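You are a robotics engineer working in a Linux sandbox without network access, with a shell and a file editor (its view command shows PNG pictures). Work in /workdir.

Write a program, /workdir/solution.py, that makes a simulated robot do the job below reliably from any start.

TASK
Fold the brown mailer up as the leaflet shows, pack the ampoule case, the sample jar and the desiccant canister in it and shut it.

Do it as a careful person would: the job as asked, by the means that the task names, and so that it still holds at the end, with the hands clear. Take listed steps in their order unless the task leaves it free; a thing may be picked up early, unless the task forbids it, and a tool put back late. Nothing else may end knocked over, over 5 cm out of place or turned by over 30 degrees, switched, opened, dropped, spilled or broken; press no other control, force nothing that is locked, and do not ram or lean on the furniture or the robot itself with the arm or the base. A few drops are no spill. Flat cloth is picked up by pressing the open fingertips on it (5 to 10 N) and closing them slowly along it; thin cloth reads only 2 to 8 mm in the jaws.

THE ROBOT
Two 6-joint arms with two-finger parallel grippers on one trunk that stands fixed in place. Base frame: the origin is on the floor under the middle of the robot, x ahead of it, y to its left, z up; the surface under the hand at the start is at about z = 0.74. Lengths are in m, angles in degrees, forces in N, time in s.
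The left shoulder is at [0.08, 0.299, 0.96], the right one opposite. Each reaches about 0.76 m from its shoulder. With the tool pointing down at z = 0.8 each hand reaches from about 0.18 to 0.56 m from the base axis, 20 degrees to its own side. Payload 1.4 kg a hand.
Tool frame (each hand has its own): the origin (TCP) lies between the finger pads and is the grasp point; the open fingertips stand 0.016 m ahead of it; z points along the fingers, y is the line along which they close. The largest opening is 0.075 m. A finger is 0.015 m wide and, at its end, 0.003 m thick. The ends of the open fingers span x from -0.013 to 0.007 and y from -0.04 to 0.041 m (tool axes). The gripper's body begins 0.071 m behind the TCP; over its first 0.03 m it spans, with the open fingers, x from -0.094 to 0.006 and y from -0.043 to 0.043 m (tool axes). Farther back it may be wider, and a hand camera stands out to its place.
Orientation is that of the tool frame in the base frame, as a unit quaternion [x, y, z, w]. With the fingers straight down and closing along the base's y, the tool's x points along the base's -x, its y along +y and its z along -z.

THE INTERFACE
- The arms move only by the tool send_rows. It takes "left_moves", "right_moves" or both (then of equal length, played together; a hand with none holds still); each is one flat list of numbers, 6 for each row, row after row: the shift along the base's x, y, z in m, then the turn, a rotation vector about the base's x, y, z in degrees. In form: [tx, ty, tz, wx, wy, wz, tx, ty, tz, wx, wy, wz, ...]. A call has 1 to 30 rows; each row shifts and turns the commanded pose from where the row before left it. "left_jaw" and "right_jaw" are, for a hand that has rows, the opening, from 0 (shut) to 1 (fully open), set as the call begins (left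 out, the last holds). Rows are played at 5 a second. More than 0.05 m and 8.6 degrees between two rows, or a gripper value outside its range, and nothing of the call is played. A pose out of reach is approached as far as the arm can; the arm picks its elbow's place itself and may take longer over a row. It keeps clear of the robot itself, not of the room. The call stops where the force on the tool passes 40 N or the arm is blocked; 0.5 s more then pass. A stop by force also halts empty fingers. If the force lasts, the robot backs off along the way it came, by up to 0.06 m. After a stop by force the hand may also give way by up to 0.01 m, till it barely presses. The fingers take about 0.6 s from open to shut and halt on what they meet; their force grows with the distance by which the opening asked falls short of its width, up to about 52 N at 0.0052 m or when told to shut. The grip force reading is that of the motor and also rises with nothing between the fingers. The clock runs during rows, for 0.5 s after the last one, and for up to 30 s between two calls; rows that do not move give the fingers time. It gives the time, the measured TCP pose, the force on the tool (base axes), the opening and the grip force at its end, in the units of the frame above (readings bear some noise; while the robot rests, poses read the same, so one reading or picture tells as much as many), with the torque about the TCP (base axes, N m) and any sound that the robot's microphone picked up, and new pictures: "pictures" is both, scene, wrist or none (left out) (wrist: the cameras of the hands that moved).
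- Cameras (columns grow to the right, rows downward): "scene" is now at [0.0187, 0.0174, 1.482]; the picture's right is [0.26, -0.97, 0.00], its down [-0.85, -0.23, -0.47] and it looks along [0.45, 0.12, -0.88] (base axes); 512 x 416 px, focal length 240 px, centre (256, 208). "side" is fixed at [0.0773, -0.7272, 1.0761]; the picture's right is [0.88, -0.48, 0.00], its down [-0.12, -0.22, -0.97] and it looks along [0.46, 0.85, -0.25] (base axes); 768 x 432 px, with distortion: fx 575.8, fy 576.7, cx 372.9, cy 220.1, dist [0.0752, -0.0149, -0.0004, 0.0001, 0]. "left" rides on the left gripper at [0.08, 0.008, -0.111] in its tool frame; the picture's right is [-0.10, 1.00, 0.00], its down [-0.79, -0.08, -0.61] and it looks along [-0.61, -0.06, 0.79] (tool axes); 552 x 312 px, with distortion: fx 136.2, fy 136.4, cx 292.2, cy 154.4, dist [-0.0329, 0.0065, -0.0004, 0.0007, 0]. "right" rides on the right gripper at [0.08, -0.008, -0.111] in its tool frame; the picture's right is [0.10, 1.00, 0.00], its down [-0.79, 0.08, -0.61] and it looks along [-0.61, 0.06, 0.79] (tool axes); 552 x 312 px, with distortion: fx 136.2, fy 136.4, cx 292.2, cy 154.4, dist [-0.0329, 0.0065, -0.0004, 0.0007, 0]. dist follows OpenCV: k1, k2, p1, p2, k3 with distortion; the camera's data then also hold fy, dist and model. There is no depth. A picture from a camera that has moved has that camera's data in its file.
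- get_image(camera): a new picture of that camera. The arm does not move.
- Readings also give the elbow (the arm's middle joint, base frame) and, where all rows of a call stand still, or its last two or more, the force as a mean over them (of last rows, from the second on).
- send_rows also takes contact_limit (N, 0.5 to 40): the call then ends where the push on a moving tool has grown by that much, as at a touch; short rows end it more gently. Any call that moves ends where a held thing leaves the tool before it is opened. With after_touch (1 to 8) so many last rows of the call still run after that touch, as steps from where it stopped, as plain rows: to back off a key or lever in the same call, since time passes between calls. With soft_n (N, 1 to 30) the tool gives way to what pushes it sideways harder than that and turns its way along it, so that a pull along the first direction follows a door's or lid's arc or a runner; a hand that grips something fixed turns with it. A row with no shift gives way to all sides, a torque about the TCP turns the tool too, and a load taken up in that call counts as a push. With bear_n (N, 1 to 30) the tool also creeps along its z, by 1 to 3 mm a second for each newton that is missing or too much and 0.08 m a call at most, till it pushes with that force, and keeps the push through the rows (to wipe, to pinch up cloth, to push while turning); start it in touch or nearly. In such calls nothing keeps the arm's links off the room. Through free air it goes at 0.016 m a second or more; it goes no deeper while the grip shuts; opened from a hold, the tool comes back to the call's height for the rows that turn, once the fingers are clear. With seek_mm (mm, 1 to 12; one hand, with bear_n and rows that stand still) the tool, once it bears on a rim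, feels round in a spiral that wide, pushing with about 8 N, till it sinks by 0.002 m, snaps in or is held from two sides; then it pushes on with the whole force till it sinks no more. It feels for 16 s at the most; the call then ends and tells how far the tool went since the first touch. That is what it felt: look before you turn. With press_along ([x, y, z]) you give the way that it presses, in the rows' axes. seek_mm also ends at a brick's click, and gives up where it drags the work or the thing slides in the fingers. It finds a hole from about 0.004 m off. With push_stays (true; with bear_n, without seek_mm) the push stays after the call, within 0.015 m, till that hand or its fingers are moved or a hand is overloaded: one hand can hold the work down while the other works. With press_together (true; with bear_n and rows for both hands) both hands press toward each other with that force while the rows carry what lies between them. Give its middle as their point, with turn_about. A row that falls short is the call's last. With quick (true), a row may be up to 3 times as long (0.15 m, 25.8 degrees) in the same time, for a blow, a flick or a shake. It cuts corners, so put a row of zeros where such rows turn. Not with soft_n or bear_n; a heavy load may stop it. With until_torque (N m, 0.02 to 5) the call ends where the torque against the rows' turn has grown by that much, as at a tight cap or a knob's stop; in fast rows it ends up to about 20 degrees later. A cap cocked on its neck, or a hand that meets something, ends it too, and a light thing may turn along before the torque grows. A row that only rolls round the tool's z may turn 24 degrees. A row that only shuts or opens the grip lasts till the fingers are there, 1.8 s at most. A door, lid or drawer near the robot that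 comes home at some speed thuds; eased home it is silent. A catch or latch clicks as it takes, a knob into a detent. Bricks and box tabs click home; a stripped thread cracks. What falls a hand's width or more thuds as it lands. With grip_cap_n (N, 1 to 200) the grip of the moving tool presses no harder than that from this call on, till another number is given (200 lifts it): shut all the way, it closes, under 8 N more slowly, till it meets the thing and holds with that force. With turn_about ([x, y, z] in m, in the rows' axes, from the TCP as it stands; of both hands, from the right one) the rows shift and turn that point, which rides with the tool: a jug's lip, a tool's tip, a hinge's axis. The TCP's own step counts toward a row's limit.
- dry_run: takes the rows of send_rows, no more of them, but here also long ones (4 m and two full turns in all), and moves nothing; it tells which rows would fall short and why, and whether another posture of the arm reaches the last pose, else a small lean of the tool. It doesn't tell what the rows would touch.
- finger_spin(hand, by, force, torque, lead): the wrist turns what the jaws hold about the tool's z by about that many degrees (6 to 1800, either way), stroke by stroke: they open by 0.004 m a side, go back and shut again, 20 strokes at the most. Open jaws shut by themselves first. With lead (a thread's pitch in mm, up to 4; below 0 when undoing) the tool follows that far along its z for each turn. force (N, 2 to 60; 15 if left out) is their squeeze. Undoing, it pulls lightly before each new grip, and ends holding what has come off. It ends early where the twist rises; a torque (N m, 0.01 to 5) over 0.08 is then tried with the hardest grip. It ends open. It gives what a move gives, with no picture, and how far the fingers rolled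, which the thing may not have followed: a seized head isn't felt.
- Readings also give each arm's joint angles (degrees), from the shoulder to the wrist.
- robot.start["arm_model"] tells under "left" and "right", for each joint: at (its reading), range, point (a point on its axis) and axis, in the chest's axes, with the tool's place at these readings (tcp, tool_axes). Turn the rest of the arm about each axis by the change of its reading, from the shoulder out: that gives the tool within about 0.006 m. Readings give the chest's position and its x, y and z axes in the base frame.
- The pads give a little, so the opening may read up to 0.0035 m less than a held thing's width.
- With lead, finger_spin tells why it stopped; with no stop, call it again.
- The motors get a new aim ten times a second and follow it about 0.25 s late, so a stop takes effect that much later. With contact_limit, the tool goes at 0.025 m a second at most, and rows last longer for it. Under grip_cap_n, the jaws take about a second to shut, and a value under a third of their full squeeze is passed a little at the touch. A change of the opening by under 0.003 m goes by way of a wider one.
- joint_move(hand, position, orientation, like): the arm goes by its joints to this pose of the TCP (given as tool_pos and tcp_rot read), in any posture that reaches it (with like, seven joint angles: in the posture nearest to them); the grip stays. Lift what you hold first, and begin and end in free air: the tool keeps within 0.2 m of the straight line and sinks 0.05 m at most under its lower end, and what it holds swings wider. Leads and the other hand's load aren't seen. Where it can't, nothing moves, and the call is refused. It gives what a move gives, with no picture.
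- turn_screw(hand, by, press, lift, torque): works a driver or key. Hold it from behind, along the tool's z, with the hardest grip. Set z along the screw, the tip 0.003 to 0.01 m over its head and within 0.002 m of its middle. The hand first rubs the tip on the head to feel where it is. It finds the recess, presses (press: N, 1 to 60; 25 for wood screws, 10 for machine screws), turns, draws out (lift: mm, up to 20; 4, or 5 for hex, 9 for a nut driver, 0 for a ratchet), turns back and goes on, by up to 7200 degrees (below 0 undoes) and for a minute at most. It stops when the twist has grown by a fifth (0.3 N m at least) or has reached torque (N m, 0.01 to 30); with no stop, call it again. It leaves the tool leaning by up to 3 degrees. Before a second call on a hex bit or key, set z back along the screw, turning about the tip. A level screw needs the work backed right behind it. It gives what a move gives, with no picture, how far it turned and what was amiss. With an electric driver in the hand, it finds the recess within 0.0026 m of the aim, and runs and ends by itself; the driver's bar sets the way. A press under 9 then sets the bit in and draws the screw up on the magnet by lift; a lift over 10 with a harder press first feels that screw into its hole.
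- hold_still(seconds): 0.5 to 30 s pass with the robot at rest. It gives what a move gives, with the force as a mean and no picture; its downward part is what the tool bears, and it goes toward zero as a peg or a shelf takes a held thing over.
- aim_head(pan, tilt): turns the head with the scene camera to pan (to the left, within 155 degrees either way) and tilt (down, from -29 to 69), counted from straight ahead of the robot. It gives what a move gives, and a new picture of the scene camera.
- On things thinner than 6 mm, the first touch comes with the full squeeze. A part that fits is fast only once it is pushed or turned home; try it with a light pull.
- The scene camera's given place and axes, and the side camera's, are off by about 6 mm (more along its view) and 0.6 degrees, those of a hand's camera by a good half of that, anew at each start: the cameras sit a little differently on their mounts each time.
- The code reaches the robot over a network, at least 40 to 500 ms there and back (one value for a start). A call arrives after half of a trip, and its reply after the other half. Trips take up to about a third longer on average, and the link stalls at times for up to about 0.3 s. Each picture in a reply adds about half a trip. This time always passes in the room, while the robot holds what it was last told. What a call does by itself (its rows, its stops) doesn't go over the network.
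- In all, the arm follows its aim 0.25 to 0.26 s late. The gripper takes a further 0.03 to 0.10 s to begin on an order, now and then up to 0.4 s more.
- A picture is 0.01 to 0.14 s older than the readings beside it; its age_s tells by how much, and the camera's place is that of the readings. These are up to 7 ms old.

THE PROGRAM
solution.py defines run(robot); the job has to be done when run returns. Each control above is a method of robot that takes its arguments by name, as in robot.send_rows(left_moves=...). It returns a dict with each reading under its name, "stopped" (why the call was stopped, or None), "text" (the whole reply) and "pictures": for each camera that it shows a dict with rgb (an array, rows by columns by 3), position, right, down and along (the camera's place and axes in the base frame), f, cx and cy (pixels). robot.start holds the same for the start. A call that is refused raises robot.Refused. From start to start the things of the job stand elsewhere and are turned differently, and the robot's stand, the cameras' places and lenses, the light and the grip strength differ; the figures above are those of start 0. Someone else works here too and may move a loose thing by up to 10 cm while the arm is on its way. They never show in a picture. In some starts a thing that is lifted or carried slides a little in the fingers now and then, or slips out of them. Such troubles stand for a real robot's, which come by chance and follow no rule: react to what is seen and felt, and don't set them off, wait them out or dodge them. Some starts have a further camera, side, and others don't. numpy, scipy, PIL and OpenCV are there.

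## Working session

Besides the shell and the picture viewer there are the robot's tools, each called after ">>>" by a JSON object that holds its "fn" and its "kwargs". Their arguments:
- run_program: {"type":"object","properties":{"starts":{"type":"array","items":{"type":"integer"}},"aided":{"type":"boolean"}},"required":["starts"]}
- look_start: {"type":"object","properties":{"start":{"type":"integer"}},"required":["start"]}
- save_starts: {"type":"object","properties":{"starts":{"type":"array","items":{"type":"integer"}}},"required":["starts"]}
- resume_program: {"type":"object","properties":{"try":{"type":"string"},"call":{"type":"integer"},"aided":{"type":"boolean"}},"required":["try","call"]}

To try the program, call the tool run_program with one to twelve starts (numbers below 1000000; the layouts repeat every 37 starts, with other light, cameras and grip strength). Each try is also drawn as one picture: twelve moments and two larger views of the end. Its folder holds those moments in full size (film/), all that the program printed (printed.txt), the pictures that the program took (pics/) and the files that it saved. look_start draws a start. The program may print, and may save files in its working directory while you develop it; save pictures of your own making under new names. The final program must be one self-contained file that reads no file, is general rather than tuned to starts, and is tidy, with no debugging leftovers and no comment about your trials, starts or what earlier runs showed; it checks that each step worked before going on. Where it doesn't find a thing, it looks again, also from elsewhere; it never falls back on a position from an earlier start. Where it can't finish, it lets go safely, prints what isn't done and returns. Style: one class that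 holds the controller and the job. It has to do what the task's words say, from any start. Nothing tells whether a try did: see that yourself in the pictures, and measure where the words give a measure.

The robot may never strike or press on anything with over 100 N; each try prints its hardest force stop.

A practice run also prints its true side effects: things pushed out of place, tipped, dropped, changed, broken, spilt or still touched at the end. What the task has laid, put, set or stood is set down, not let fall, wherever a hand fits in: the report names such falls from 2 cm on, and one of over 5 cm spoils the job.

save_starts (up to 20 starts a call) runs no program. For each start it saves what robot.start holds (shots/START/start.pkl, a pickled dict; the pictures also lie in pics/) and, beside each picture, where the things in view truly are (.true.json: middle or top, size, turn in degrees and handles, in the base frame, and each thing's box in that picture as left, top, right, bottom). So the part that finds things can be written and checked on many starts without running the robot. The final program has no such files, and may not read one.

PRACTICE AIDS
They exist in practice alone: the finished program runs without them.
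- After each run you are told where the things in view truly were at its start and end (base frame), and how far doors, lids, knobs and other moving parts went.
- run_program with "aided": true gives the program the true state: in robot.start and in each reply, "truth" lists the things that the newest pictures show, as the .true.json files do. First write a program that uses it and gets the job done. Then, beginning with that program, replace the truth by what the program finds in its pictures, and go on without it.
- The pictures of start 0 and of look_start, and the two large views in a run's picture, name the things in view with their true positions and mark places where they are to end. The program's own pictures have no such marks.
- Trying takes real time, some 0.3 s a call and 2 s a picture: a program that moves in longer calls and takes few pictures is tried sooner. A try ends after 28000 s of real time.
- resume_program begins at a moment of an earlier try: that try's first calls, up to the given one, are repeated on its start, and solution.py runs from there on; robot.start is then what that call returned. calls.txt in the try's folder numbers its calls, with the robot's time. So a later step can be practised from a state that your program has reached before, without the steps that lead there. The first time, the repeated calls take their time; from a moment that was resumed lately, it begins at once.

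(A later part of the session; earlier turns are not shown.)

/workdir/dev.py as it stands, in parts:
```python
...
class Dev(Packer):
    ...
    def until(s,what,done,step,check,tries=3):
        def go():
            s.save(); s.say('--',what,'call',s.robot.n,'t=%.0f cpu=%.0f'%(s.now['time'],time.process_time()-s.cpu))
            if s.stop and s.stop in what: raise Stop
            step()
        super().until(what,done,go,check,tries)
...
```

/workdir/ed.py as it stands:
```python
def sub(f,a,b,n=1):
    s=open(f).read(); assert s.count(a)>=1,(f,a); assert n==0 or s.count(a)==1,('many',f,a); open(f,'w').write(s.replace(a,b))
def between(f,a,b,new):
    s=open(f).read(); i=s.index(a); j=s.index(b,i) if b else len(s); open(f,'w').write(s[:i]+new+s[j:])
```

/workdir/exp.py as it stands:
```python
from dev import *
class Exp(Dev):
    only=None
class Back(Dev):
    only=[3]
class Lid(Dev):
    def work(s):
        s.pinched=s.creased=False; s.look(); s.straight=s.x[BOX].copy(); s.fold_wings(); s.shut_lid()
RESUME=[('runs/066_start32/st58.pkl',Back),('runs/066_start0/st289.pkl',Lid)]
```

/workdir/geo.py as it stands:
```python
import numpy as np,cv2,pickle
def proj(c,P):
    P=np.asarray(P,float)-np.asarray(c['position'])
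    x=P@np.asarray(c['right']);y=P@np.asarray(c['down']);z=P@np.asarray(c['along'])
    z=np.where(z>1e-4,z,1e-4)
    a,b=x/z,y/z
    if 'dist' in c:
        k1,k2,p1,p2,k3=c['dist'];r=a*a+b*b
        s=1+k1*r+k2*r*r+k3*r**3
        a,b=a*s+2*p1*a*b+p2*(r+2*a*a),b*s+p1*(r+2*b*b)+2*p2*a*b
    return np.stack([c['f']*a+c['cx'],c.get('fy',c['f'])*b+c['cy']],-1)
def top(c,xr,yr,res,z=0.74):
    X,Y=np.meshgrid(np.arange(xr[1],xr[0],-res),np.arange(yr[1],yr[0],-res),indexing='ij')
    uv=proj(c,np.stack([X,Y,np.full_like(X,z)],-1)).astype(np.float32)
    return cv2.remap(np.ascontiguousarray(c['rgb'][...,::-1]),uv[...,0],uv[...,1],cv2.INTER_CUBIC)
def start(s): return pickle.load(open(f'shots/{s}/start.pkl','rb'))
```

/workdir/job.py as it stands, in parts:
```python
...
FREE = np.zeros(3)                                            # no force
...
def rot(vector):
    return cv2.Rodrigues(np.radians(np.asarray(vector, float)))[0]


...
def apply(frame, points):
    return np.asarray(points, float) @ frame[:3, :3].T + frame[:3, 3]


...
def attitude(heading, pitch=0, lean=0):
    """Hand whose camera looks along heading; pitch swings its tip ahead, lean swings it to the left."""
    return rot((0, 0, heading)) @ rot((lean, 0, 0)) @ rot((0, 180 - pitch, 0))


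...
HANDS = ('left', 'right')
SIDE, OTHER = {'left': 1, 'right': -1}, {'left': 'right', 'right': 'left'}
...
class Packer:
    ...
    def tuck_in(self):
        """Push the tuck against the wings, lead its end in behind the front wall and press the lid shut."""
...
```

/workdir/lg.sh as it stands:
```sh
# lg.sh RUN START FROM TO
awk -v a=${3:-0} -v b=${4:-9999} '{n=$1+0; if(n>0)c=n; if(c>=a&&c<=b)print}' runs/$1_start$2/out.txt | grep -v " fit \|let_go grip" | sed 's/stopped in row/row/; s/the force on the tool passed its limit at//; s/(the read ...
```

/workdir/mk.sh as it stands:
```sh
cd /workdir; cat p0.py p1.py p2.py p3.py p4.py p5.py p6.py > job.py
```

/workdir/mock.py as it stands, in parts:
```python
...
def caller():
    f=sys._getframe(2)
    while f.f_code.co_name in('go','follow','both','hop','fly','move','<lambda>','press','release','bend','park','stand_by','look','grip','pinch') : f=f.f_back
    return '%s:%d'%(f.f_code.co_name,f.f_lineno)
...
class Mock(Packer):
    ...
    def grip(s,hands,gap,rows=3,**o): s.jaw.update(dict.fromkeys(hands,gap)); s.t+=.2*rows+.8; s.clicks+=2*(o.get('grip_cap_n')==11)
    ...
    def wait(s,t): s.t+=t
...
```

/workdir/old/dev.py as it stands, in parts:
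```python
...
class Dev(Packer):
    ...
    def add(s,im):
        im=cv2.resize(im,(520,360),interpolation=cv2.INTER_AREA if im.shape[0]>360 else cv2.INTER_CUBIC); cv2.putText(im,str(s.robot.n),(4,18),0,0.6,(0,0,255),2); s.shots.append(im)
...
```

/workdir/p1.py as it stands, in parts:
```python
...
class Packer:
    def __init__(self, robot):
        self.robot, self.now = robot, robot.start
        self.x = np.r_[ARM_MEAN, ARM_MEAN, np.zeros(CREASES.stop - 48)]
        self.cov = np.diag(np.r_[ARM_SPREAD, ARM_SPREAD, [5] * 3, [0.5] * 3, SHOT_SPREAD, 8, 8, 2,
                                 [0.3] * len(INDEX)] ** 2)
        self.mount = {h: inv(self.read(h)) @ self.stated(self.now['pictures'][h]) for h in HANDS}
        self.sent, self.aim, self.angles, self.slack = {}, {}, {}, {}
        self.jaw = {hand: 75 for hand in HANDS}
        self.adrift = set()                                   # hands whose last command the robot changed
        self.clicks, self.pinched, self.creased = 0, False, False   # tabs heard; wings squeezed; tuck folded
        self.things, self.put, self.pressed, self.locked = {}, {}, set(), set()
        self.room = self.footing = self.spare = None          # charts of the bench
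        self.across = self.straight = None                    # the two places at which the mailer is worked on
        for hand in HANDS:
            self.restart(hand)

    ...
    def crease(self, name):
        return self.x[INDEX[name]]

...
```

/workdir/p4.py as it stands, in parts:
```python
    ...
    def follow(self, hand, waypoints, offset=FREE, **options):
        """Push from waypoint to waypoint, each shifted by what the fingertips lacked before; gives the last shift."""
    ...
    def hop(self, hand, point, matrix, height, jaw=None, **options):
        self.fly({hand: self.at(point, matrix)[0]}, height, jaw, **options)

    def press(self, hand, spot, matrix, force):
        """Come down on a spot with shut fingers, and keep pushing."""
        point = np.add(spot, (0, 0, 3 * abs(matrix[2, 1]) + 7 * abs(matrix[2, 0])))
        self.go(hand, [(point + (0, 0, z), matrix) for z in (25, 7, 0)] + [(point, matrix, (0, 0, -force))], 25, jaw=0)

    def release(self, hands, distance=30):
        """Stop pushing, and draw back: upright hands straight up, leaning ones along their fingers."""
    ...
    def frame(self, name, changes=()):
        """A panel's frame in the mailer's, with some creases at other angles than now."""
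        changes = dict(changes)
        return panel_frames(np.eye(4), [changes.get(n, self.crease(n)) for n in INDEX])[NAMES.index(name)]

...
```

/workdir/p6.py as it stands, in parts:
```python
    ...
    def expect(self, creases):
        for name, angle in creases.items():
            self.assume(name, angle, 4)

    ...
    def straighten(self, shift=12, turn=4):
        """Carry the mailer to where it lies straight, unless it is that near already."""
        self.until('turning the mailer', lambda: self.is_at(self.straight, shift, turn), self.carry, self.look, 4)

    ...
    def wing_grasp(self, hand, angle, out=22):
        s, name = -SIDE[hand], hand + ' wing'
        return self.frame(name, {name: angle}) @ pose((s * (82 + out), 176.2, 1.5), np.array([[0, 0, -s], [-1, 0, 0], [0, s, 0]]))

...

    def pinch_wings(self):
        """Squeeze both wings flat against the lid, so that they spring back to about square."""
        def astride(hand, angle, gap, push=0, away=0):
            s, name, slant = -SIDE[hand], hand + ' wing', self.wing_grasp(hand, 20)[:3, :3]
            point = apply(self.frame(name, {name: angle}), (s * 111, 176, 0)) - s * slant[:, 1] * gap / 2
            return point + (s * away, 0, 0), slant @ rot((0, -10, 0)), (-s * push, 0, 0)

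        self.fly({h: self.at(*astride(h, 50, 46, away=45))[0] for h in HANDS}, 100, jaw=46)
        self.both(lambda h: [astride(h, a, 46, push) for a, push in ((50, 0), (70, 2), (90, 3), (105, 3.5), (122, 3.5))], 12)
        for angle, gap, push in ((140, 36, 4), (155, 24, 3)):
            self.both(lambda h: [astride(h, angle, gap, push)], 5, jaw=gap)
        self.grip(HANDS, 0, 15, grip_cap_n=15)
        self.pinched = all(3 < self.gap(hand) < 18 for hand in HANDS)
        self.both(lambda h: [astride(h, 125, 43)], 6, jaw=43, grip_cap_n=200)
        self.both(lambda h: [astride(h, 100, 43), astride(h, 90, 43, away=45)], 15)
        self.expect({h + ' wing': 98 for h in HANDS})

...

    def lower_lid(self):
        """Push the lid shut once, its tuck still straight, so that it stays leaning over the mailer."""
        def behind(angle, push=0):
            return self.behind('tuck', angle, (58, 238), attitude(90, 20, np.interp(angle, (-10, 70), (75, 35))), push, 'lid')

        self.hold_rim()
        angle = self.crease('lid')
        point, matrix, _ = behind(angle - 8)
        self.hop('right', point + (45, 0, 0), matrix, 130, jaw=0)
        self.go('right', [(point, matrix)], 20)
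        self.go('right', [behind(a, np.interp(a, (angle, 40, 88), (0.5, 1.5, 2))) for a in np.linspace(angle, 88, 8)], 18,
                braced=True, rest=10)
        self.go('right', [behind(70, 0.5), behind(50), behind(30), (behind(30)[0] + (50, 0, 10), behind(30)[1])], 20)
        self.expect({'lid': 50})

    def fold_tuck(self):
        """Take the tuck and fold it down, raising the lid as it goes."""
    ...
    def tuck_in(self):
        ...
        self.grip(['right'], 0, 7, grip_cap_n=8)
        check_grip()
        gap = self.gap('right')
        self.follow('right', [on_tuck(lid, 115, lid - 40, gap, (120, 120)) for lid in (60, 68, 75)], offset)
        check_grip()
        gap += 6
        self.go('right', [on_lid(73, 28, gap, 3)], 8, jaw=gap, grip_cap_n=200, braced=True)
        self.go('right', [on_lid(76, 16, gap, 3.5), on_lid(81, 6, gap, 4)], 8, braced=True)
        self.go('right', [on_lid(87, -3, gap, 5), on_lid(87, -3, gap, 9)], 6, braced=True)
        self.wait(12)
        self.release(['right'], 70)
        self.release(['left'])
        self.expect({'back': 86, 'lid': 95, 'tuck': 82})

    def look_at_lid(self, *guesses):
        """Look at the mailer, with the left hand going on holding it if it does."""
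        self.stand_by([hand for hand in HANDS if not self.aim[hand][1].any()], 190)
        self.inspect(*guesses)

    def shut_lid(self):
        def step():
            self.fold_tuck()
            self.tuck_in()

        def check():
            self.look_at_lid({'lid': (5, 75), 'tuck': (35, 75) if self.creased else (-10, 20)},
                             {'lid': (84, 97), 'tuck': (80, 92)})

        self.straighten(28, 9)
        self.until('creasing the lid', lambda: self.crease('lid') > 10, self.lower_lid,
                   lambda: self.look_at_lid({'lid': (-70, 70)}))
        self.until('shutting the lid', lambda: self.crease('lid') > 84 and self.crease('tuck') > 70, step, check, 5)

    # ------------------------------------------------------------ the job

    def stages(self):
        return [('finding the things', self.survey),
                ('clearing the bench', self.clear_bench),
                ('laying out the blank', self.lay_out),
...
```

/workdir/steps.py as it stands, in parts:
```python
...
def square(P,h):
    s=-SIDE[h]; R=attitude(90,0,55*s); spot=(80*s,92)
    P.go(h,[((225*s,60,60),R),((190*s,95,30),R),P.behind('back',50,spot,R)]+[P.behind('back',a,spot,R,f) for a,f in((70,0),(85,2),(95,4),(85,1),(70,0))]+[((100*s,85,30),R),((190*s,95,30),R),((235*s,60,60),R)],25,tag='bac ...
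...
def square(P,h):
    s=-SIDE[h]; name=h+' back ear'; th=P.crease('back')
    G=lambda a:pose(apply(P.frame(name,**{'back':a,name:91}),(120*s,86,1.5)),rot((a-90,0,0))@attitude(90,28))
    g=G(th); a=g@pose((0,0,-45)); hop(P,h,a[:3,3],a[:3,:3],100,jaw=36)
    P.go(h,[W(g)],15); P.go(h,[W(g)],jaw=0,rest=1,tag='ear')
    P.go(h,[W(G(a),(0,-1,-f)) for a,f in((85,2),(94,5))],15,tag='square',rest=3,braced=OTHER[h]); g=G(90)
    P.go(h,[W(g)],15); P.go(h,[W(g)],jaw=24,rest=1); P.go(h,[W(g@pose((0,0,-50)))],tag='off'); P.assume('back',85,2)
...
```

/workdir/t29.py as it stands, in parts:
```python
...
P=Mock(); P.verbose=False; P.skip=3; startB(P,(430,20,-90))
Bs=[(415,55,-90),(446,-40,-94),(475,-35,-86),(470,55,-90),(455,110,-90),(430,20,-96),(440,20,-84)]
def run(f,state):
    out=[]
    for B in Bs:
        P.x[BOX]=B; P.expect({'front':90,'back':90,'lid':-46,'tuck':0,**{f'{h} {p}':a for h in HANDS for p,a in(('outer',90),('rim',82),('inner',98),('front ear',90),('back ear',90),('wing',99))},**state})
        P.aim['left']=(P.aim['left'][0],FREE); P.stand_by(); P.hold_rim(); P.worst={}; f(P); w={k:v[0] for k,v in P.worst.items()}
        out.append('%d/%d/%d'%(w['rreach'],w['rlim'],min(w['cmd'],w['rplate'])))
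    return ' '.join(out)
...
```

```bash
cd /workdir; cat > t31.py <<'E'
from t29 import *
import t29
t29.Bs[:]=[(470,55,-90),(455,110,-90),(446,-40,-94)]
old=Mock.move
def mv(s,paths,*a,**k):
    w=s.worst; s.worst={}; old(s,paths,*a,**k)
    if 'rreach' in s.worst and 'tuck' in s.worst['rreach'][1]: print(s.worst['rreach'][1],'%d %d'%(s.worst['rreach'][0],s.worst['rlim'][0]),s.angles['right'])
    s.worst={**w,**s.worst}
Mock.move=mv
print(run(lambda P:P.tuck_in(),{'lid':16,'tuck':58,'back':83}))
E
sed -i "s/in('go','follow','both'/in('go','mv','follow','both'/" mock.py; python t31.py
```

```text
tuck_in:1747 50 21 [ 41.   26.8  91.1  10.6  88.1 -60.3]
tuck_in:1748 116 57 [ 44.5  24.1 104.6   0.9  90.8 -57.9]
tuck_in:1750 157 60 [ 45.9  24.6 110.2  -3.   91.7 -55.8]
tuck_in:1750 154 62 [ 43.5  28.4 104.9   2.6  87.6 -53.9]
tuck_in:1750 124 64 [ 40.2  34.   95.   12.3  81.6 -52.6]
tuck_in:1750 86 63 [ 36.9  41.5  81.2  25.   75.2 -51.9]
tuck_in:1751 88 63 [ 37.1  41.3  82.   24.8  74.9 -51.5]
tuck_in:1755 104 66 [ 39.9  37.2  93.7  13.   78.6 -51.4]
tuck_in:1755 135 65 [ 42.2  35.1 103.5  -0.8  84.2 -52.8]
tuck_in:1755 161 63 [ 44.1  35.  110.4 -12.9  89.1 -54.6]
tuck_in:1758 158 65 [ 43.8  35.7 106.    1.2  82.5 -51.2]
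tuck_in:1759 92 57 [ 38.8  44.7  83.5  30.9  68.4 -47.7]
tuck_in:1760 63 43 [ 37.1  53.5  72.7  44.3  63.7 -47.6]
tuck_in:1762 41 33 [ 36.6  46.2  60.   54.9  62.6 -48. ]
tuck_in:1747 9 2 [ 47.3  32.8  81.6  14.   92.9 -56.3]
tuck_in:1748 91 61 [ 51.   30.2  95.2   4.4  95.7 -53.8]
tuck_in:1750 128 64 [ 52.3  30.8 100.7   0.8  96.5 -51.5]
tuck_in:1750 126 67 [ 49.8  34.4  95.6   6.3  92.1 -49.3]
tuck_in:1750 98 69 [ 46.3  39.7  85.9  15.5  85.6 -47.5]
tuck_in:1750 65 60 [ 42.8  47.1  71.9  27.8  78.5 -46.5]
tuck_in:1751 66 60 [ 43.   46.9  72.8  27.6  78.1 -46. ]
tuck_in:1755 81 66 [ 46.1  42.6  84.6  16.   82.3 -46.1]
tuck_in:1755 109 70 [ 48.4  40.4  94.3   3.   88.4 -47.9]
tuck_in:1755 132 67 [ 50.4  40.2 101.1  -8.4  93.8 -50.1]
tuck_in:1758 129 69 [ 50.3  41.   96.7   4.8  86.6 -46.3]
tuck_in:1759 70 55 [ 45.   50.   74.3  32.9  70.9 -41.8]
tuck_in:1760 44 41 [ 43.1  59.1  62.9  46.1  65.4 -41.3]
tuck_in:1762 23 30 [ 42.5  52.8  48.2  57.2  64.6 -41.7]
tuck_in:1747 62 14 [ 33.4  10.9 112.6   5.2  85.3 -62.7]
tuck_in:1748 184 49 [ 37.3   8.6 125.   -4.1  88.4 -60. ]
tuck_in:1750 228 44 [ 39.1   9.5 130.4  -8.3  89.6 -57.7]
tuck_in:1750 227 46 [ 36.4  13.5 125.8  -3.4  85.4 -56.3]
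tuck_in:1750 195 52 [ 32.8  19.2 116.9   5.3  79.4 -55.6]
tuck_in:1750 155 62 [ 29.2  26.2 105.2  16.8  73.2 -55.6]
tuck_in:1751 157 62 [ 29.4  26.1 105.9  16.7  72.9 -55.2]
tuck_in:1755 175 58 [ 32.3  22.9 116.1   5.3  76.5 -54.6]
tuck_in:1755 208 49 [ 34.9  21.7 125.   -8.8  82.  -55.5]
tuck_in:1755 237 43 [ 37.2  22.7 131.6 -21.9  86.9 -56.9]
tuck_in:1758 234 45 [ 36.4  22.3 127.6  -6.7  80.4 -53.8]
tuck_in:1759 163 52 [ 30.8  29.9 107.7  22.7  66.9 -51.7]
tuck_in:1760 133 53 [ 28.9  37.5  99.4  34.9  62.7 -52. ]
tuck_in:1762 106 42 [ 28.5  28.5  88.7  45.9  61.5 -52.5]
41/33/76 23/30/78 106/42/73
```

>>> {"fn": "resume_program", "kwargs": {"try": "066_start0", "call": 289, "aided": true}}

```text
start 0: the program ran to its end; ended at 999 s after 117 calls; force stops 0; side effects: none; picture: runs/073_start0/film.png
truly, at the start (base frame, m): brown mailer middle [0.449, 0.107, 0.742], turned -72.0 degrees; ampoule case middle [0.337, -0.204, 0.749], turned 98.0 degrees; brown mailer inside top [0.453, 0.108, 0.743], turned -72.0 degrees; sample jar middle [0.33, 0.352, 0.752], turned -32.0 degrees; desiccant canister middle [0.508, 0.336, 0.748], turned 88.0 degrees; brown mailer right front ear middle [0.407, -0.026, 0.741], turned to -0.0 degrees (shut 90.0, open 0.0); brown mailer front wall middle [0.371, 0.082, 0.741], turned to 0.0 degrees (shut 90.0, open 0.0); brown mailer left inner wall middle [0.391, 0.285, 0.742], turned to 0.0 degrees (shut 90.0, open 0.0); brown mailer left wall top middle [0.401, 0.254, 0.742], turned to -0.0 degrees (shut 90.0, open 0.0); brown mailer left front ear middle [0.336, 0.19, 0.741], turned to -0.0 degrees (shut 90.0, open 0.0); brown mailer right outer wall middle [0.487, -0.009, 0.742], turned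 to 0.0 degrees (shut 90.0, open 0.0); brown mailer left outer wall middle [0.411, 0.224, 0.742], turned to -0.0 degrees (shut 90.0, open 0.0); brown mailer right wall top middle [0.497, -0.04, 0.742], turned to 0.0 degrees (shut 90.0, open 0.0); brown mailer right inner wall middle [0.507, -0.07, 0.742], turned to 0.0 degrees (shut 90.0, open 0.0); brown mailer left back ear middle [0.492, 0.241, 0.742], turned to 0.0 degrees (shut 90.0, open 0.0); brown mailer right back ear middle [0.562, 0.025, 0.742], turned to 0.0 degrees (shut 90.0, open 0.0)
truly, at the end (base frame, m): brown mailer middle [0.442, 0.096, 0.741], turned -88.0 degrees; ampoule case middle [0.394, -0.141, 0.749], turned -15.0 degrees; brown mailer left wall top middle [0.44, 0.186, 0.8], turned to 84.2 degrees (shut 90.0, open 0.0); brown mailer right wall top middle [0.445, 0.006, 0.8], turned to 85.8 degrees (shut 90.0, open 0.0); brown mailer left lid wing middle [0.444, 0.175, 0.796], turned to 98.4 degrees (shut 90.0, open 0.0); brown mailer right lid wing middle [0.448, 0.017, 0.796], turned to 99.3 degrees (shut 90.0, open 0.0); brown mailer left outer wall middle [0.44, 0.189, 0.771], turned to 89.5 degrees (shut 90.0, open 0.0); brown mailer left inner wall middle [0.44, 0.182, 0.772], turned to 95.0 degrees (shut 90.0, open 0.0); brown mailer left back ear middle [0.474, 0.187, 0.772], turned to 89.6 degrees (shut 90.0, open 0.0); brown mailer right outer wall middle [0.445, 0.002, 0.771], turned to 89.5 degrees (shut 90.0, open 0.0); brown mailer lid middle [0.453, 0.096, 0.816], turned to 77.8 degrees (shut 90.0, open 0.0); brown mailer tuck flap middle [0.398, 0.095, 0.807], turned to 94.7 degrees (shut 90.0, open 0.0); brown mailer back wall middle [0.5, 0.097, 0.77], turned to 83.7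 degrees (shut 90.0, open 0.0); brown mailer front wall middle [0.388, 0.094, 0.77], turned to 89.8 degrees (shut 90.0, open 0.0); leaflet middle [0.818, -0.024, 0.873], turned -89.0 degrees
truly, parts that move: brown mailer right front ear turns from 90 (shut) to 0 (open) degrees: -0 at the start, -0 to -0 on the way, -0 at the end; brown mailer front wall turns from 90 (shut) to 0 (open) degrees: 0 at the start, 0 to 90.1 on the way, 89.8 at the end; brown mailer left inner wall turns from 90 (shut) to 0 (open) degrees: 0 at the start, 0 to 98.5 on the way, 95 at the end; brown mailer left wall top turns from 90 (shut) to 0 (open) degrees: -0 at the start, -0 to 84.2 on the way, 84.2 at the end; brown mailer left front ear turns from 90 (shut) to 0 (open) degrees: -0 at the start, -0 to -0 on the way, -0 at the end; brown mailer right outer wall turns from 90 (shut) to 0 (open) degrees: 0 at the start, 0 to 89.5 on the way, 89.5 at the end; brown mailer left outer wall turns from 90 (shut) to 0 (open) degrees: -0 at the start, -0 to 90.5 on the way, 89.5 at the end; brown mailer right wall top turns from 90 (shut) to 0 (open) degrees: 0 at the start, 0 to 85.8 on the way, 85.8 at the end
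Setback with turning the mailer: the fingers did not meet the card
Setback with shutting the lid: the fingers did not meet the card
Setback with shutting the lid: the fingers did not meet the card
Setback with shutting the lid: the fingers did not meet the card
Setback with shutting the lid: the fingers did not meet the card
```

>>> {"fn": "resume_program", "kwargs": {"try": "066_start32", "call": 58, "aided": true}}

```text
start 32: the program ran to its end; ended at 267 s after 21 calls; force stops 0; side effects: none; picture: runs/074_start32/film.png
truly, at the start (base frame, m): brown mailer middle [0.421, 0.021, 0.741], turned -73.0 degrees; ampoule case middle [0.439, -0.334, 0.749], turned 146.0 degrees; brown mailer inside top [0.425, 0.022, 0.743], turned -73.0 degrees; sample jar middle [0.526, 0.402, 0.752], turned 171.0 degrees; desiccant canister middle [0.417, 0.345, 0.748], turned -171.0 degrees; brown mailer left inner wall middle [0.365, 0.199, 0.741], turned to 0.0 degrees (shut 90.0, open 0.0); brown mailer left wall top middle [0.375, 0.169, 0.741], turned to 0.0 degrees (shut 90.0, open 0.0); brown mailer front wall middle [0.342, -0.004, 0.741], turned to 0.0 degrees (shut 90.0, open 0.0); brown mailer left outer wall middle [0.384, 0.138, 0.741], turned to -0.0 degrees (shut 90.0, open 0.0); brown mailer left front ear middle [0.309, 0.105, 0.741], turned to -0.0 degrees (shut 90.0, open 0.0); brown mailer right front ear middle [0.377, -0.112, 0.741], turned to -0.0 degrees (shut 90.0, open 0.0); brown mailer left back ear middle [0.465, 0.154, 0.741], turned to 0.0 degrees (shut 90.0, open 0.0); brown mailer right outer wall middle [0.457, -0.096, 0.741], turned to -0.0 degrees (shut 90.0, open 0.0); brown mailer right wall top middle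 [0.467, -0.127, 0.741], turned to 0.0 degrees (shut 90.0, open 0.0); brown mailer left lid wing middle [0.547, 0.169, 0.741], turned to 0.0 degrees (shut 90.0, open 0.0); brown mailer right inner wall middle [0.477, -0.157, 0.741], turned to 0.0 degrees (shut 90.0, open 0.0)
truly, at the end (base frame, m): brown mailer middle [0.415, 0.099, 0.741], turned 180.0 degrees; ampoule case middle [0.439, -0.334, 0.749], turned 146.0 degrees; brown mailer inside top [0.415, 0.095, 0.743], turned 180.0 degrees; sample jar middle [0.526, 0.402, 0.752], turned 171.0 degrees; desiccant canister middle [0.417, 0.345, 0.748], turned -171.0 degrees; brown mailer tuck flap middle [0.414, -0.043, 0.895], turned to -1.2 degrees (shut 90.0, open 0.0); brown mailer right front ear middle [0.307, 0.167, 0.77], turned to -42.8 degrees (shut 90.0, open 0.0); brown mailer front wall middle [0.415, 0.151, 0.77], turned to 93.1 degrees (shut 90.0, open 0.0); brown mailer right lid wing middle [0.311, 0.01, 0.839], turned to 0.1 degrees (shut 90.0, open 0.0); brown mailer lid middle [0.415, 0.01, 0.838], turned to -42.8 degrees (shut 90.0, open 0.0); brown mailer left front ear middle [0.522, 0.167, 0.77], turned to -42.8 degrees (shut 90.0, open 0.0); brown mailer right outer wall middle [0.292, 0.099, 0.742], turned to 0.0 degrees (shut 90.0, open 0.0); brown mailer right wall top middle [0.26, 0.099, 0.742], turned to 0.2 degrees (shut 90.0, open 0.0); brown mailer right inner wall middle [0.228, 0.099, 0.742], turned to 0.0 degrees (shut 90.0, open 0.0); brown mailer back wall middle [0.415, 0.045, 0.771], turned to 90.4 degrees (shut 90.0, open 0.0); hose plug middle [0.49, -0.455, 0.747], turned -180.0 degrees
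truly, parts that move: brown mailer left inner wall turns from 90 (shut) to 0 (open) degrees: 0 at the start, 0 to 0 on the way, 0 at the end; brown mailer left wall top turns from 90 (shut) to 0 (open) degrees: 0 at the start, 0 to 0 on the way, 0 at the end; brown mailer front wall turns from 90 (shut) to 0 (open) degrees: 0 at the start, 0 to 95.8 on the way, 93.1 at the end; brown mailer left outer wall turns from 90 (shut) to 0 (open) degrees: -0 at the start, -0 to 0.1 on the way, 0 at the end; brown mailer left front ear turns from 90 (shut) to 0 (open) degrees: -0 at the start, -42.9 to -0 on the way, -42.8 at the end; brown mailer right front ear turns from 90 (shut) to 0 (open) degrees: -0 at the start, -42.9 to -0 on the way, -42.8 at the end; brown mailer left back ear turns from 90 (shut) to 0 (open) degrees: 0 at the start, -74 to 0.2 on the way, -41.6 at the end; brown mailer right outer wall turns from 90 (shut) to 0 (open) degrees: -0 at the start, -0 to 0.2 on the way, 0 at the end
The mailer is folded, packed and shut.
```

```bash
cd /workdir; W=170 sh lg.sh 073 0 289 500 | sed 's/ jar=[^ ]*//; s/ can=[^ ]*//; s/ cas=[^ ]*//' | grep -v "_wings [LR]"; echo; W=150 sh lg.sh 074 32 0 500
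```

```text
290 work/stand_by L -170,-5,127 e0,2,-3 F0,-1,1 g53 R 174,5,132 e-1,-3,2 F0,1,-1 g46 back=89 front=90 Lbe=90 Linn=98 Lout=90 Lrim=81 Lwin=-1 lid=-44 Rout=90 Rrim=86 Rwin=
290 SEARCH 460,115,-91
290 SEE 447,107,-90 err 5,3,0 s:271/294/353 l:179/198/352 r:151/167/383 2.1s 
-- the wings call 290 t=700 cpu=2
291 crease_wings/fly L -155,106,95 e-1,2,-6 F0,-1,0 g44 R 152,104,101 e-2,0,1 F0,0,0 g44 Rinn=94 tuck=-1
294 crease_wings/pinch grip 2.3 2.3 M=443,105,-90/0
298 crease_wings grip 30.0 30.0
300 SEE 448,107,-90 err 4,2,0 Lwin=54(55) Rwin=57(55) lid=-47(-48) s:352/366/415 l:120/131/359 r:170/194/389 2.2s 
-- the wings call 300 t=729 cpu=5
305 pinch_wings grip 8.9 16.2 Lwin=172 lid=-46 Rwin=172 M=438,98,-94/1
308 fold_wings/stand_by L -169,2,128 e1,2,-2 F0,-1,1 g43 R 139,29,159 e-31,29,29 F5,-4,-4 g47 Lwin=98 lid=-2 Rwin=115 tuck=3 M=440,-7,-114/16
308 SEARCH 465,-5,-92
308 SEE 459,1,-105 err 19,8,9 Lwin=97(98) Rwin=104(115) lid=-16(-2) s:180/297/395 l:99/129/385 r:25/63/268! 3.2s 
-- turning the mailer call 308 t=752 cpu=9
309 STOP carry/park row 9 (right hand): the held thing left the tool
310 carry/park R 315,-47,319 e-2,1,-1 F0,0,0 g43 lid=-20 Rwin=100 tuck=1 M=343,-126,-134/0
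311 settle r 0,0,0 
313 carry L 26,-46,58 e-9,8,21 F3,1,-8 g30 M=348,-129,-133/25
314 carry/pinch grip 0.0 Lwin=96 lid=-21 Rwin=99 M=357,-143,-120/15
!! Setback with turning the mailer: the fingers did not meet the card
315 let_go L 30,-54,42 e-2,-2,0 F0,0,0 R 315,-47,319 e0,0,0 F0,0,0 g43 lid=-22 M=357,-143,-119/14
319 straighten/stand_by L -161,-54,128 e1,-1,-2 F0,0,0 R 196,43,131 e0,-1,1 F0,0,-1 g43 Rwin=105 M=373,-102,-97/9
320 settle l -1,0,-1 
323 SEARCH 395,-105,-102
323 SEE 385,-92,-93 err 12,10,4 s:207/348/392 l:63/84/349 r:73/163/303! 2.2s 
-- turning the mailer call 323 t=776 cpu=13
324 carry/park R 205,-45,319 e2,-1,-1 F0,-1,2 g43 Rwin=100
326 carry L -35,-58,37 e0,-3,0 F-1,0,1 g30 
327 carry/pinch grip 2.0 M=375,-98,-93/9
328 carry L -236,-6,36 e-2,-2,-1 F0,0,0 g2 M=439,99,-91/9
329 carry grip 30.2 M=441,100,-89/0
331 SEE 446,103,-89 err 5,3,0 s:335/362/407 l:155/177/361 r:216/241/382 1.3s 
-- creasing the lid call 331 t=799 cpu=15
333 hold_rim/press L -89,-16,58 e1,-6,-6 F0,-1,-28 
334 lower_lid/fly R 103,139,157 e0,0,1 F0,0,0 M=441,99,-89/0
335 lower_lid R 57,137,156 e-1,-1,1 F0,0,0 
336 lower_lid R 43,-49,96 e-15,21,25 F3,-3,-4 back=90 Linn=96 Lrim=83 Lwin=97 lid=72 tuck=4
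337 lower_lid R 108,3,182 e0,1,-3 F0,0,0 lid=34 tuck=2
339 SEE 444,104,-89 err 3,5,0 lid=36(34) s:406/433/452 l:89/147/306 r:244/272/398 1.7s 
-- shutting the lid call 339 t=825 cpu=18
340 fold_tuck/fly R 29,-51,206 e1,-2,-1 F0,0,0 g50 Lrim=84
341 fold_tuck R 29,-24,164 e1,-2,-4 F0,0,0 g50 
342 fold_tuck/pinch grip 2.0 lid=36 tuck=-1
343 fold_tuck R 27,61,164 e-1,-3,3 F-2,3,-1 g2 back=84 Lbe=91 lid=-9 tuck=98 M=441,99,-89/1
345 fold_tuck R 27,2,166 e-1,-2,-3 F0,1,-1 g2 lid=23 tuck=56 M=441,99,-89/0
346 fold_tuck/pinch grip 1.9
347 fold_tuck grip 50.4 lid=16
348 fold_tuck R 28,-45,178 e0,-1,-2 F0,0,0 g50 
349 tuck_in/fly R 9,38,213 e1,-1,-2 F0,0,0 g58 Linn=95
350 tuck_in R 8,2,176 e0,1,-2 F1,-1,0 g58 lid=34 tuck=60
351 tuck_in R 11,-17,150 e3,4,-1 F0,0,-1 g58 lid=48 tuck=63
352 tuck_in R 12,-15,130 e6,6,-3 F0,2,-2 g58 lid=54 tuck=77
353 tuck_in R 12,-11,111 e9,3,-8 F-1,3,-2 g58 lid=58 tuck=91
354 tuck_in R 7,-3,105 e6,2,-8 F-1,5,-3 g58 lid=54 tuck=104
355 tuck_in R 8,-4,102 e6,4,-8 F0,4,-2 g46 tuck=112
356 tuck_in grip 38.7 Rwin=99 tuck=116
357 tuck_in R 6,-10,96 e5,6,-3 F-1,2,-2 g38 lid=60
358 tuck_in R 7,-16,87 e5,6,1 F-1,2,-2 g32 lid=69
359 tuck_in R 8,-19,77 e5,6,5 F-2,4,-3 g32 lid=76 M=442,99,-89/0
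360 tuck_in R 6,-24,74 e-2,-2,-4 F1,-2,-1 g44 lid=78 tuck=95
361 tuck_in R 6,-22,82 e-2,6,4 F1,-2,-4 g44 
362 tuck_in R 4,-23,87 e-4,6,13 F0,-2,-10 g44 Lwin=98
364 tuck_in/release R 8,-29,139 e0,1,-5 F0,0,1 g44 Lwin=110 lid=80 tuck=94
365 tuck_in/release L -88,-7,93 e2,1,-1 F0,0,-1 Lbe=89
366 SEE 447,102,-89 err 5,3,0 lid=82(80) tuck=90(94) s:341/365/367 l:260/280/394 r:315/326/390 2.2s 
-- shutting the lid call 366 t=895 cpu=21
368 hold_rim/press L -89,-14,58 e1,-4,-5 F-1,-1,-27 Lbe=90
369 fold_tuck/fly R 31,-112,106 e3,-1,-4 F-1,1,-1 g75 Lwin=109
370 fold_tuck R 28,-68,94 e0,-1,-1 F-1,1,-1 g75 
371 fold_tuck/pinch grip 0.0 Lwin=108
!! Setback with shutting the lid: the fingers did not meet the card
372 let_go L -89,-12,64 e0,2,6 F1,1,-3 R 26,-68,96 e-1,-1,0 F0,0,0 
376 SEE 446,101,-89 err 4,3,0 lid=80(79) tuck=91(94) s:335/367/368 l:268/281/384 r:309/348/392 2.2s 
-- shutting the lid call 376 t=921 cpu=24
378 hold_rim/press L -89,-12,59 e1,-2,-5 F0,-1,-27 Lwin=107
379 fold_tuck/fly R 28,-111,111 e0,0,-2 F0,0,1 g75 Lwin=106
380 fold_tuck R 28,-67,96 e0,0,-1 F0,0,0 g75 
381 fold_tuck/pinch grip 0.0 
!! Setback with shutting the lid: the fingers did not meet the card
382 let_go L -87,-11,65 e1,1,6 F1,1,-4 R 26,-66,97 e-1,1,0 F0,-1,0 
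386 SEE 447,101,-89 err 5,3,0 lid=80(79) tuck=91(94) s:336/366/368 l:272/289/384 r:307/368/391 2.5s 
-- shutting the lid call 386 t=947 cpu=27
388 hold_rim/press L -91,-13,58 e-1,-3,-5 F0,-1,-28 Lwin=105
389 fold_tuck/fly R 30,-112,111 e2,-2,-3 F-1,2,-1 g75 Lwin=104
390 fold_tuck R 27,-67,97 e-1,0,-1 F0,0,0 g75 
391 fold_tuck/pinch grip 0.0 Lwin=103 lid=78
!! Setback with shutting the lid: the fingers did not meet the card
392 let_go L -90,-12,63 e0,2,5 F1,0,-3 R 24,-67,98 e-2,-1,1 F0,0,0 M=442,97,-89/0
396 SEE 447,100,-89 err 5,3,0 lid=79(78) tuck=91(94) s:333/366/368 l:272/290/384 r:308/370/389 1.6s 
-- shutting the lid call 396 t=974 cpu=29
398 hold_rim/press L -90,-12,58 e0,-2,-6 F0,-1,-27 
399 fold_tuck/fly R 27,-113,112 e-1,-2,-2 F-2,2,0 g75 Lwin=101 tuck=95 M=442,97,-88/0
400 fold_tuck R 27,-67,97 e-1,-1,-2 F-1,2,-1 g75 Lwin=100
401 fold_tuck/pinch grip 0.1 
!! Setback with shutting the lid: the fingers did not meet the card
402 let_go L -88,-11,64 e1,2,5 F0,0,-3 R 23,-68,100 e-3,-1,1 F0,1,0 Lwin=99 M=442,96,-88/0
406 SEE 448,98,-89 err 6,2,-1 lid=78(78) tuck=92(95) s:342/365/368 l:244/255/381 r:308/354/391 2.3s 
Traceback (most recent call last):
  File "solution.py", line 12, in run
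    try: P.work()
         ~~~~~~^^
  File "/workdir/exp.py", line 8, in work
    s.pinched=s.creased=False; s.look(); s.straight=s.x[BOX].copy(); s.fold_wings(); s.shut_lid()
                                                                                     ~~~~~~~~~~^^
  File "/workdir/job.py", line 1783, in shut_lid
    self.until('shutting the lid', lambda: self.crease('lid') > 84 and self.crease('tuck') > 70, step, check, 5)
    ~~~~~~~~~~^^^^^^^^^^^^^^^^^^^^^^^^^^^^^^^^^^^^^^^^^^^^^^^^^^^^^^^^^^^^^^^^^^^^^^^^^^^^^^^^^^^^^^^^^^^^^^^^^^
  File "/workdir/dev.py", line 113, in until
    super().until(what,done,go,check,tries)
    ~~~~~~~~~~~~~^^^^^^^^^^^^^^^^^^^^^^^^^^
  File "/workdir/job.py", line 994, in until
    raise RuntimeError(f'could not manage {what}')
RuntimeError: could not manage shutting the lid

END call 406 t=998 cpu=32 

RESYNC right -1,0,-2
== stage 3 call 58 t=200
-- the back wall call 58 t=200 cpu=0
59 under_lid/fly L 30,-22,75 e0,0,0 F0,0,1 R 33,285,49 e3,0,-1 F1,0,0 front=96 Lfe=-43 lid=14 Rfe=-43 tuck=1 M=415,97,179/0 cas=439,-334,9,146/0 jar=5
60 under_lid/press L 29,-21,5 e-1,1,2 F0,0,-15 front=93
61 under_lid R 32,249,7 e2,-1,-1 F1,1,0 
62 fold_back R 26,94,137 e-4,2,-3 F2,0,2 back=14 lid=84 tuck=3
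63 fold_back R 30,201,27 e0,1,2 F1,0,0 back=1 lid=39 tuck=1
64 fold_back R 28,153,47 e-2,0,6 F0,-1,-2 back=0 lid=56 M=415,97,180/0
65 fold_back R 26,113,11 e-4,13,-6 F0,-6,0 back=7 M=415,98,180/0
66 overfold/bend R 25,107,30 e-5,16,-8 F0,-9,3 back=26 lid=50 M=415,99,180/0
67 overfold/bend R 23,77,58 e-7,-8,15 F1,-4,3 back=64 lid=48
68 overfold/bend R 23,52,64 e-7,0,11 F0,-7,-2 back=90 lid=12 tuck=-1
69 overfold/bend R 23,28,53 e-7,-2,6 F1,-5,-4 back=116 lid=-25
70 overfold/bend R 22,20,49 e-8,-1,8 F2,-4,-5 back=125 lid=-36
71 overfold R 22,11,44 e-8,-3,6 F2,-5,-8 back=135 Lbe=-1 lid=-50 Rbe=-1 tuck=-2
72 overfold R 24,2,37 e-6,-8,4 F2,-9,-22 back=146 Lbe=-22 lid=-62 Rbe=-22
75 overfold R 31,73,42 e1,1,-2 F1,0,0 back=91 Lbe=-42 lid=-43 Rbe=-42 tuck=-1
76 fold_back R 32,290,62 e2,0,2 F0,0,-1 back=90
78 SEE 406,99,-180 err -9,0,0 back=90(90) Lbe=0 Rbe=-44 lid=-44(-43) tuck=1(-1) front=92(93) s:263/263/266 l:215/219/327 r:74/74/270 3.5s 
!! The mailer is folded, packed and shut.
END call 79 t=267 cpu=5 
```

```bash
cd /workdir; W=220 sh lg.sh 073 0 300 308 | sed 's/ cas=[^ ]*//'; W=220 sh lg.sh 072 0 300 324 | sed 's/ jar=[^ ]*//; s/ can=[^ ]*//; s/ cas=[^ ]*//' | head -24; ls runs/073_start0/pics | head -30; ls runs/073_start0/film
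```

```text
300 SEE 448,107,-90 err 4,2,0 Lwin=54(55) Rwin=57(55) lid=-47(-48) s:352/366/415 l:120/131/359 r:170/194/389 2.2s 
-- the wings call 300 t=729 cpu=5
302 pinch_wings L -73,98,103 e2,0,-2 F3,-1,-1 g46 R 74,95,110 e-2,-4,4 F-3,1,0 g46 Lwin=111 lid=-43 Rwin=139 M=439,94,-90/0 jar=447,76,15,-47/0 can=401,48,11,76/0
303 pinch_wings L -63,98,104 e4,-1,-1 F2,-1,-2 g36 R 65,99,109 e-2,-1,4 F-4,0,0 g36 Lwin=126 lid=-48 Rwin=147 M=441,90,-89/0 jar=449,72,15,-46/0 can=404,43,11,77/0
304 pinch_wings L -55,97,106 e6,-3,1 F1,0,-3 g24 R 60,99,105 e0,0,0 F-3,0,0 g24 Lwin=141 lid=-47 Rwin=165 M=440,94,-92/0 jar=445,77,16,-50/0 can=402,51,12,78/0
305 pinch_wings grip 8.9 16.2 Lwin=172 lid=-46 Rwin=172 M=438,98,-94/1 jar=441,80,18,-53/1 can=397,56,15,75/1
306 pinch_wings L -74,100,102 e0,2,-4 F0,-1,-2 g43 R 72,95,107 e-2,-3,1 F0,1,-1 g43 Lwin=99 lid=-49 Rwin=141 M=447,89,-97/0 jar=449,72,16,-56/0 can=404,50,12,71/0
307 pinch_wings L -135,99,109 e0,4,-1 F-1,-3,-2 g43 R 134,93,114 e-2,-3,4 F0,1,-1 g43 lid=-45 Rwin=130 M=468,43,-107/0 jar=466,28,15,-65/0 can=419,12,12,61/0
308 fold_wings/stand_by L -169,2,128 e1,2,-2 F0,-1,1 g43 R 139,29,159 e-31,29,29 F5,-4,-4 g47 Lwin=98 lid=-2 Rwin=115 tuck=3 M=440,-7,-114/16 jar=438,-13,44,-70/16 can=394,-30,50,63/16
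308 SEARCH 465,-5,-92
308 SEE 459,1,-105 err 19,8,9 Lwin=97(98) Rwin=104(115) lid=-16(-2) s:180/297/395 l:99/129/385 r:25/63/268! 3.2s 
-- turning the mailer call 308 t=752 cpu=9
300 SEE 448,108,-90 err 4,2,1 Lwin=55(56) Rwin=61(55) lid=-47(-48) s:284/313/384 l:116/139/373 r:172/198/389 2.4s 
-- the wings call 300 t=730 cpu=6
302 pinch_wings L -65,94,104 e11,-6,-1 F0,-1,-1 g46 R 66,92,114 e-10,-7,8 F-1,0,0 g46 Lwin=58 lid=-35 M=399,112,-100/1
303 pinch_wings L -55,95,104 e11,-4,-1 F0,-1,-2 g36 R 55,91,109 e-12,-9,5 F-1,0,0 g36 M=395,114,-100/0
304 pinch_wings L -50,95,101 e11,-5,-3 F0,0,0 g24 R 50,92,110 e-10,-8,6 F0,0,0 g24 lid=-37
305 pinch_wings grip 0.0 0.0 
306 pinch_wings L -75,101,103 e-1,2,-3 F0,0,-1 g43 R 74,96,100 e0,-2,-6 F0,0,0 g43 lid=-36 M=387,115,-101/0
307 pinch_wings L -136,99,110 e-1,3,1 F0,0,1 g43 R 136,94,107 e1,-2,-2 F-1,1,0 g43 
308 SEARCH 405,120,-102
308 SEE 393,117,-101 err 6,2,0 Lwin=56(58) Rwin=55(55) lid=-37(-36) s:302/317/360 l:168/184/326 r:173/180/328 3.8s 
-- the wings call 308 t=752 cpu=10
-- turning the mailer call 308 t=752 cpu=10
311 carry L 36,-52,37 e1,3,-1 F0,0,0 g30 
312 carry/pinch grip 2.4 lid=-37 M=389,115,-101/0
313 carry L 42,8,36 e-2,0,-1 F1,0,0 g2 M=441,104,-91/0
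314 carry grip 29.3 M=442,104,-91/0
316 SEE 447,107,-91 err 5,3,0 s:312/338/388 l:142/154/389 r:142/186/381 1.1s 
318 pinch_wings L -72,91,112 e4,1,0 F2,-1,-2 g46 R 71,85,118 e-5,-5,6 F-2,0,0 g46 Lwin=119 lid=-42 Rwin=129 M=434,101,-92/0
319 pinch_wings L -60,89,112 e7,-2,-1 F2,0,0 g36 R 62,88,117 e-5,-3,5 F-2,0,0 g36 Lwin=140 Rwin=137 M=437,107,-93/0
320 pinch_wings L -59,92,109 e1,0,-3 F3,0,-1 g22 R 60,89,117 e-1,-3,5 F-4,1,-1 g24 Lwin=159 lid=-38 Rwin=151 M=438,109,-93/0
321 pinch_wings grip 15.3 10.9 Lwin=172 lid=-36 Rwin=172 M=437,111,-93/0
322 pinch_wings L -74,88,107 e0,-2,-6 F0,0,1 g44 R 77,87,111 e3,-3,-2 F-2,1,-1 g43 Lwin=123 lid=-46 Rwin=114 M=437,109,-93/1
323 pinch_wings L -137,88,114 e-1,2,-2 F0,1,1 g44 R 137,83,112 e1,-3,-4 F-1,1,0 g43 Lwin=99 Rwin=99 M=438,110,-93/0
324 SEE 443,111,-93 err 5,1,0 Lwin=97(99) Rwin=104(99) lid=-45(-46) s:340/375/407 l:185/194/387 r:143/162/350 2.4s 
337_left.json
337_left.png
337_right.json
337_right.png
337_scene.json
337_scene.png
338_left.json
338_left.png
338_right.json
338_right.png
338_scene.json
338_scene.png
348_left.json
348_left.png
348_right.json
348_right.png
348_scene.json
348_scene.png
356_left.json
356_left.png
356_right.json
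356_right.png
356_scene.json
356_scene.png
367_left.json
367_left.png
367_right.json
367_right.png
367_scene.json
367_scene.png
00_696s.png
01_699s.png
02_729s.png
03_752s.png
04_775s.png
05_799s.png
06_825s.png
07_895s.png
08_921s.png
09_947s.png
10_998s.png
11_999s.png
```

```bash
cd /workdir
python - <<'E'
from ed import *
between('p6.py',"    def pinch_wings(self):","    def lower_lid(self):",'''    def pinch_wing(self, hand):
        """Squeeze a wing flat against the lid, so that it springs back to about square."""
        s, name, slant = -SIDE[hand], hand + ' wing', self.wing_grasp(hand, 20)[:3, :3]

        def astride(angle, gap, push=0, away=0, radius=30):
            point = apply(self.frame(name, {name: angle}), (s * (82 + radius), 176, 0)) - s * slant[:, 1] * gap / 2
            return point + (s * away, 0, 0), slant @ rot((0, -10, 0)), (-s * push, 0, 0)

        angle = min(self.crease(name), 90)
        self.hold_rim(OTHER[hand])
        self.hop(hand, *astride(angle, 48, away=45)[:2], 100, jaw=48)
        self.go(hand, [astride(angle, 48, away=8)], 12)
        offset = self.follow(hand, [astride(a, 48, push) for a, push in ((angle + 12, 2), (100, 3.2), (122, 3.5))])
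        for angle, gap, push in ((140, 36, 4), (155, 24, 3)):
            self.follow(hand, [astride(angle, gap, push)], offset, jaw=gap)
        self.grip([hand], 0, 15, grip_cap_n=15)
        if 3 < self.gap(hand) < 20:
            self.pinched.add(hand)
        self.go(hand, [astride(110, 75, radius=62)], 8, jaw=75, grip_cap_n=200, rest=2)
        self.go(hand, [astride(110, 75, away=75, radius=62)], 20)
        self.release([OTHER[hand]])
        self.expect({name: 98})

    def fold_wings(self):
        def look():
            self.look({'left wing': (0, 104), 'right wing': (0, 104), 'lid': (-70, -15)})
            self.straighten(24, 8)

        self.straighten(24, 8)
        self.until('creasing the wings', lambda: min(self.crease(h + ' wing') for h in HANDS) > 35, self.crease_wings, look)
        for hand in HANDS:
            self.until(f'the {hand} wing', lambda: hand in self.pinched and self.crease(hand + ' wing') > 82,
                       lambda: self.pinch_wing(hand), look, 4)

    def hold_rim(self, hand):
        """Hold the mailer down by the side of that hand, unless the hand does so already."""
        if not self.aim[hand][1].any():
            u, matrix = -90 * SIDE[hand], attitude(90, 10, -24 * SIDE[hand])
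            self.hop(hand, (u, -10, 90), matrix, 110, jaw=0)
            self.press(hand, (u, -10, 61.5), matrix, 27)

''')
sub('p6.py',"self.hold_rim()","self.hold_rim('left')",0)
between('p6.py',"        self.go('right', [on_lid(87, -3, gap, 5)","    def look_at_lid(",'''        self.go('right', [on_lid(87, -3, gap, 5), on_lid(87, -3, gap, 9)], 6, braced=True)
        self.leave_lid()

    def press_lid(self):
        """Press home a lid whose tuck is behind the front wall."""
        def on_lid(lid, push):
            cover = self.frame('lid', {'lid': lid})
            return apply(cover, (8, 190, -4)), attitude(180, 32), push * cover[:3, 2]

        self.hold_rim('left')
        self.hop('right', *on_lid(self.crease('lid') - 15, 0)[:2], 140, jaw=0)
        self.go('right', [on_lid(self.crease('lid'), 0), on_lid(87, 5), on_lid(87, 10)], 6, braced=True)
        self.leave_lid()

    def leave_lid(self):
        self.wait(12)
        self.release(['right'], 70)
        self.release(['left'])
        self.expect({'back': 86, 'lid': 95, 'tuck': 82})

''')
between('p6.py',"    def shut_lid(self):","    # ------------------------------------------------------------ the job",'''    def shut_lid(self):
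        def tucked():
            return self.crease('lid') > 68 and self.crease('tuck') > 70

        def step():
            if tucked():
                return self.press_lid()
            self.fold_tuck()
            self.tuck_in()

        def check():
            self.look_at_lid({'lid': (5, 75), 'tuck': (35, 70) if self.creased else (-10, 20)},
                             {'lid': (70, 97), 'tuck': (80, 100)})

        self.until('creasing the lid', lambda: self.crease('lid') > 25, self.lower_lid,
                   lambda: self.look_at_lid({'lid': (-70, 70)}))
        self.until('shutting the lid', lambda: tucked() and self.crease('lid') + self.crease('back') > 174, step, check, 6)

''')
sub('p1.py',"""        self.clicks, self.pinched, self.creased = 0, False, False   # tabs heard; wings squeezed; tuck folded
        self.things, self.put, self.pressed, self.locked = {}, {}, set(), set()
""","""        self.clicks, self.creased = 0, False                  # tabs heard; whether the tuck has been folded
        self.things, self.put = {}, {}                        # where the things are, and where they were set down
        self.pressed, self.locked, self.pinched = set(), set(), set()   # sides pressed, sides locked, wings squeezed
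""")
sub('exp.py',"s.pinched=s.creased=False","s.pinched=set(); s.creased=False")
sub('t29.py',"P.hold_rim();","P.hold_rim('left') if hold else 0;"); sub('t29.py',"def run(f,state):","def run(f,state,hold=True,h='r'):"); sub('t29.py',"(w['rreach'],w['rlim'],min(w['cmd'],w['rplate']))","(w[h+'reach'],w[h+'lim'],min(w['cmd'],w[h+'plate']))")
sub('t29.py',"P.aim['left']=(P.aim['left'][0],FREE);","P.aim={h:(a[0],FREE) for h,a in P.aim.items()};")
E
sh mk.sh; cat > t31.py <<'E'
from t29 import *
P.check='all'
for h in HANDS:
  for k in 'lr': print(h,k,run(lambda P:P.pinch_wing(h),{'left wing':55,'right wing':55},False,k))
  print({k:(round(v[0]),v[1]) for k,v in P.worst.items() if ':' in k})
print(run(lambda P:P.press_lid(),{'lid':78,'tuck':94,'back':84}))
E
python t31.py
```

```text
left l 134/10/164 83/18/163 86/24/163 102/11/161 88/6/159 113/10/162 111/18/165
left r 98/34/66 103/33/87 87/32/140 68/29/125 45/25/112 103/35/63 89/32/110
{'r:Rout': (3, 'hold_rim:1701'), 'r:Rrim': (2, 'hold_rim:1701'), 'r:Rinn': (3, 'hold_rim:1701'), 'l:Lwin': (-7, 'pinch_wing:1676'), 'l:lid': (1, 'pinch_wing:1676')}
right l 130/36/73 77/31/110 77/31/116 97/32/124 105/32/113 108/34/103 105/34/74
right r 105/23/160 108/15/165 89/10/160 76/23/162 53/30/152 111/24/164 95/14/163
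{'l:Lout': (2, 'hold_rim:1701'), 'l:Lrim': (2, 'hold_rim:1701'), 'l:Linn': (3, 'hold_rim:1701'), 'r:Rwin': (-6, 'pinch_wing:1676'), 'r:lid': (0, 'pinch_wing:1676')}
73/31/78 95/30/76 56/30/75 30/27/79 13/22/81 87/31/78 61/30/76
```

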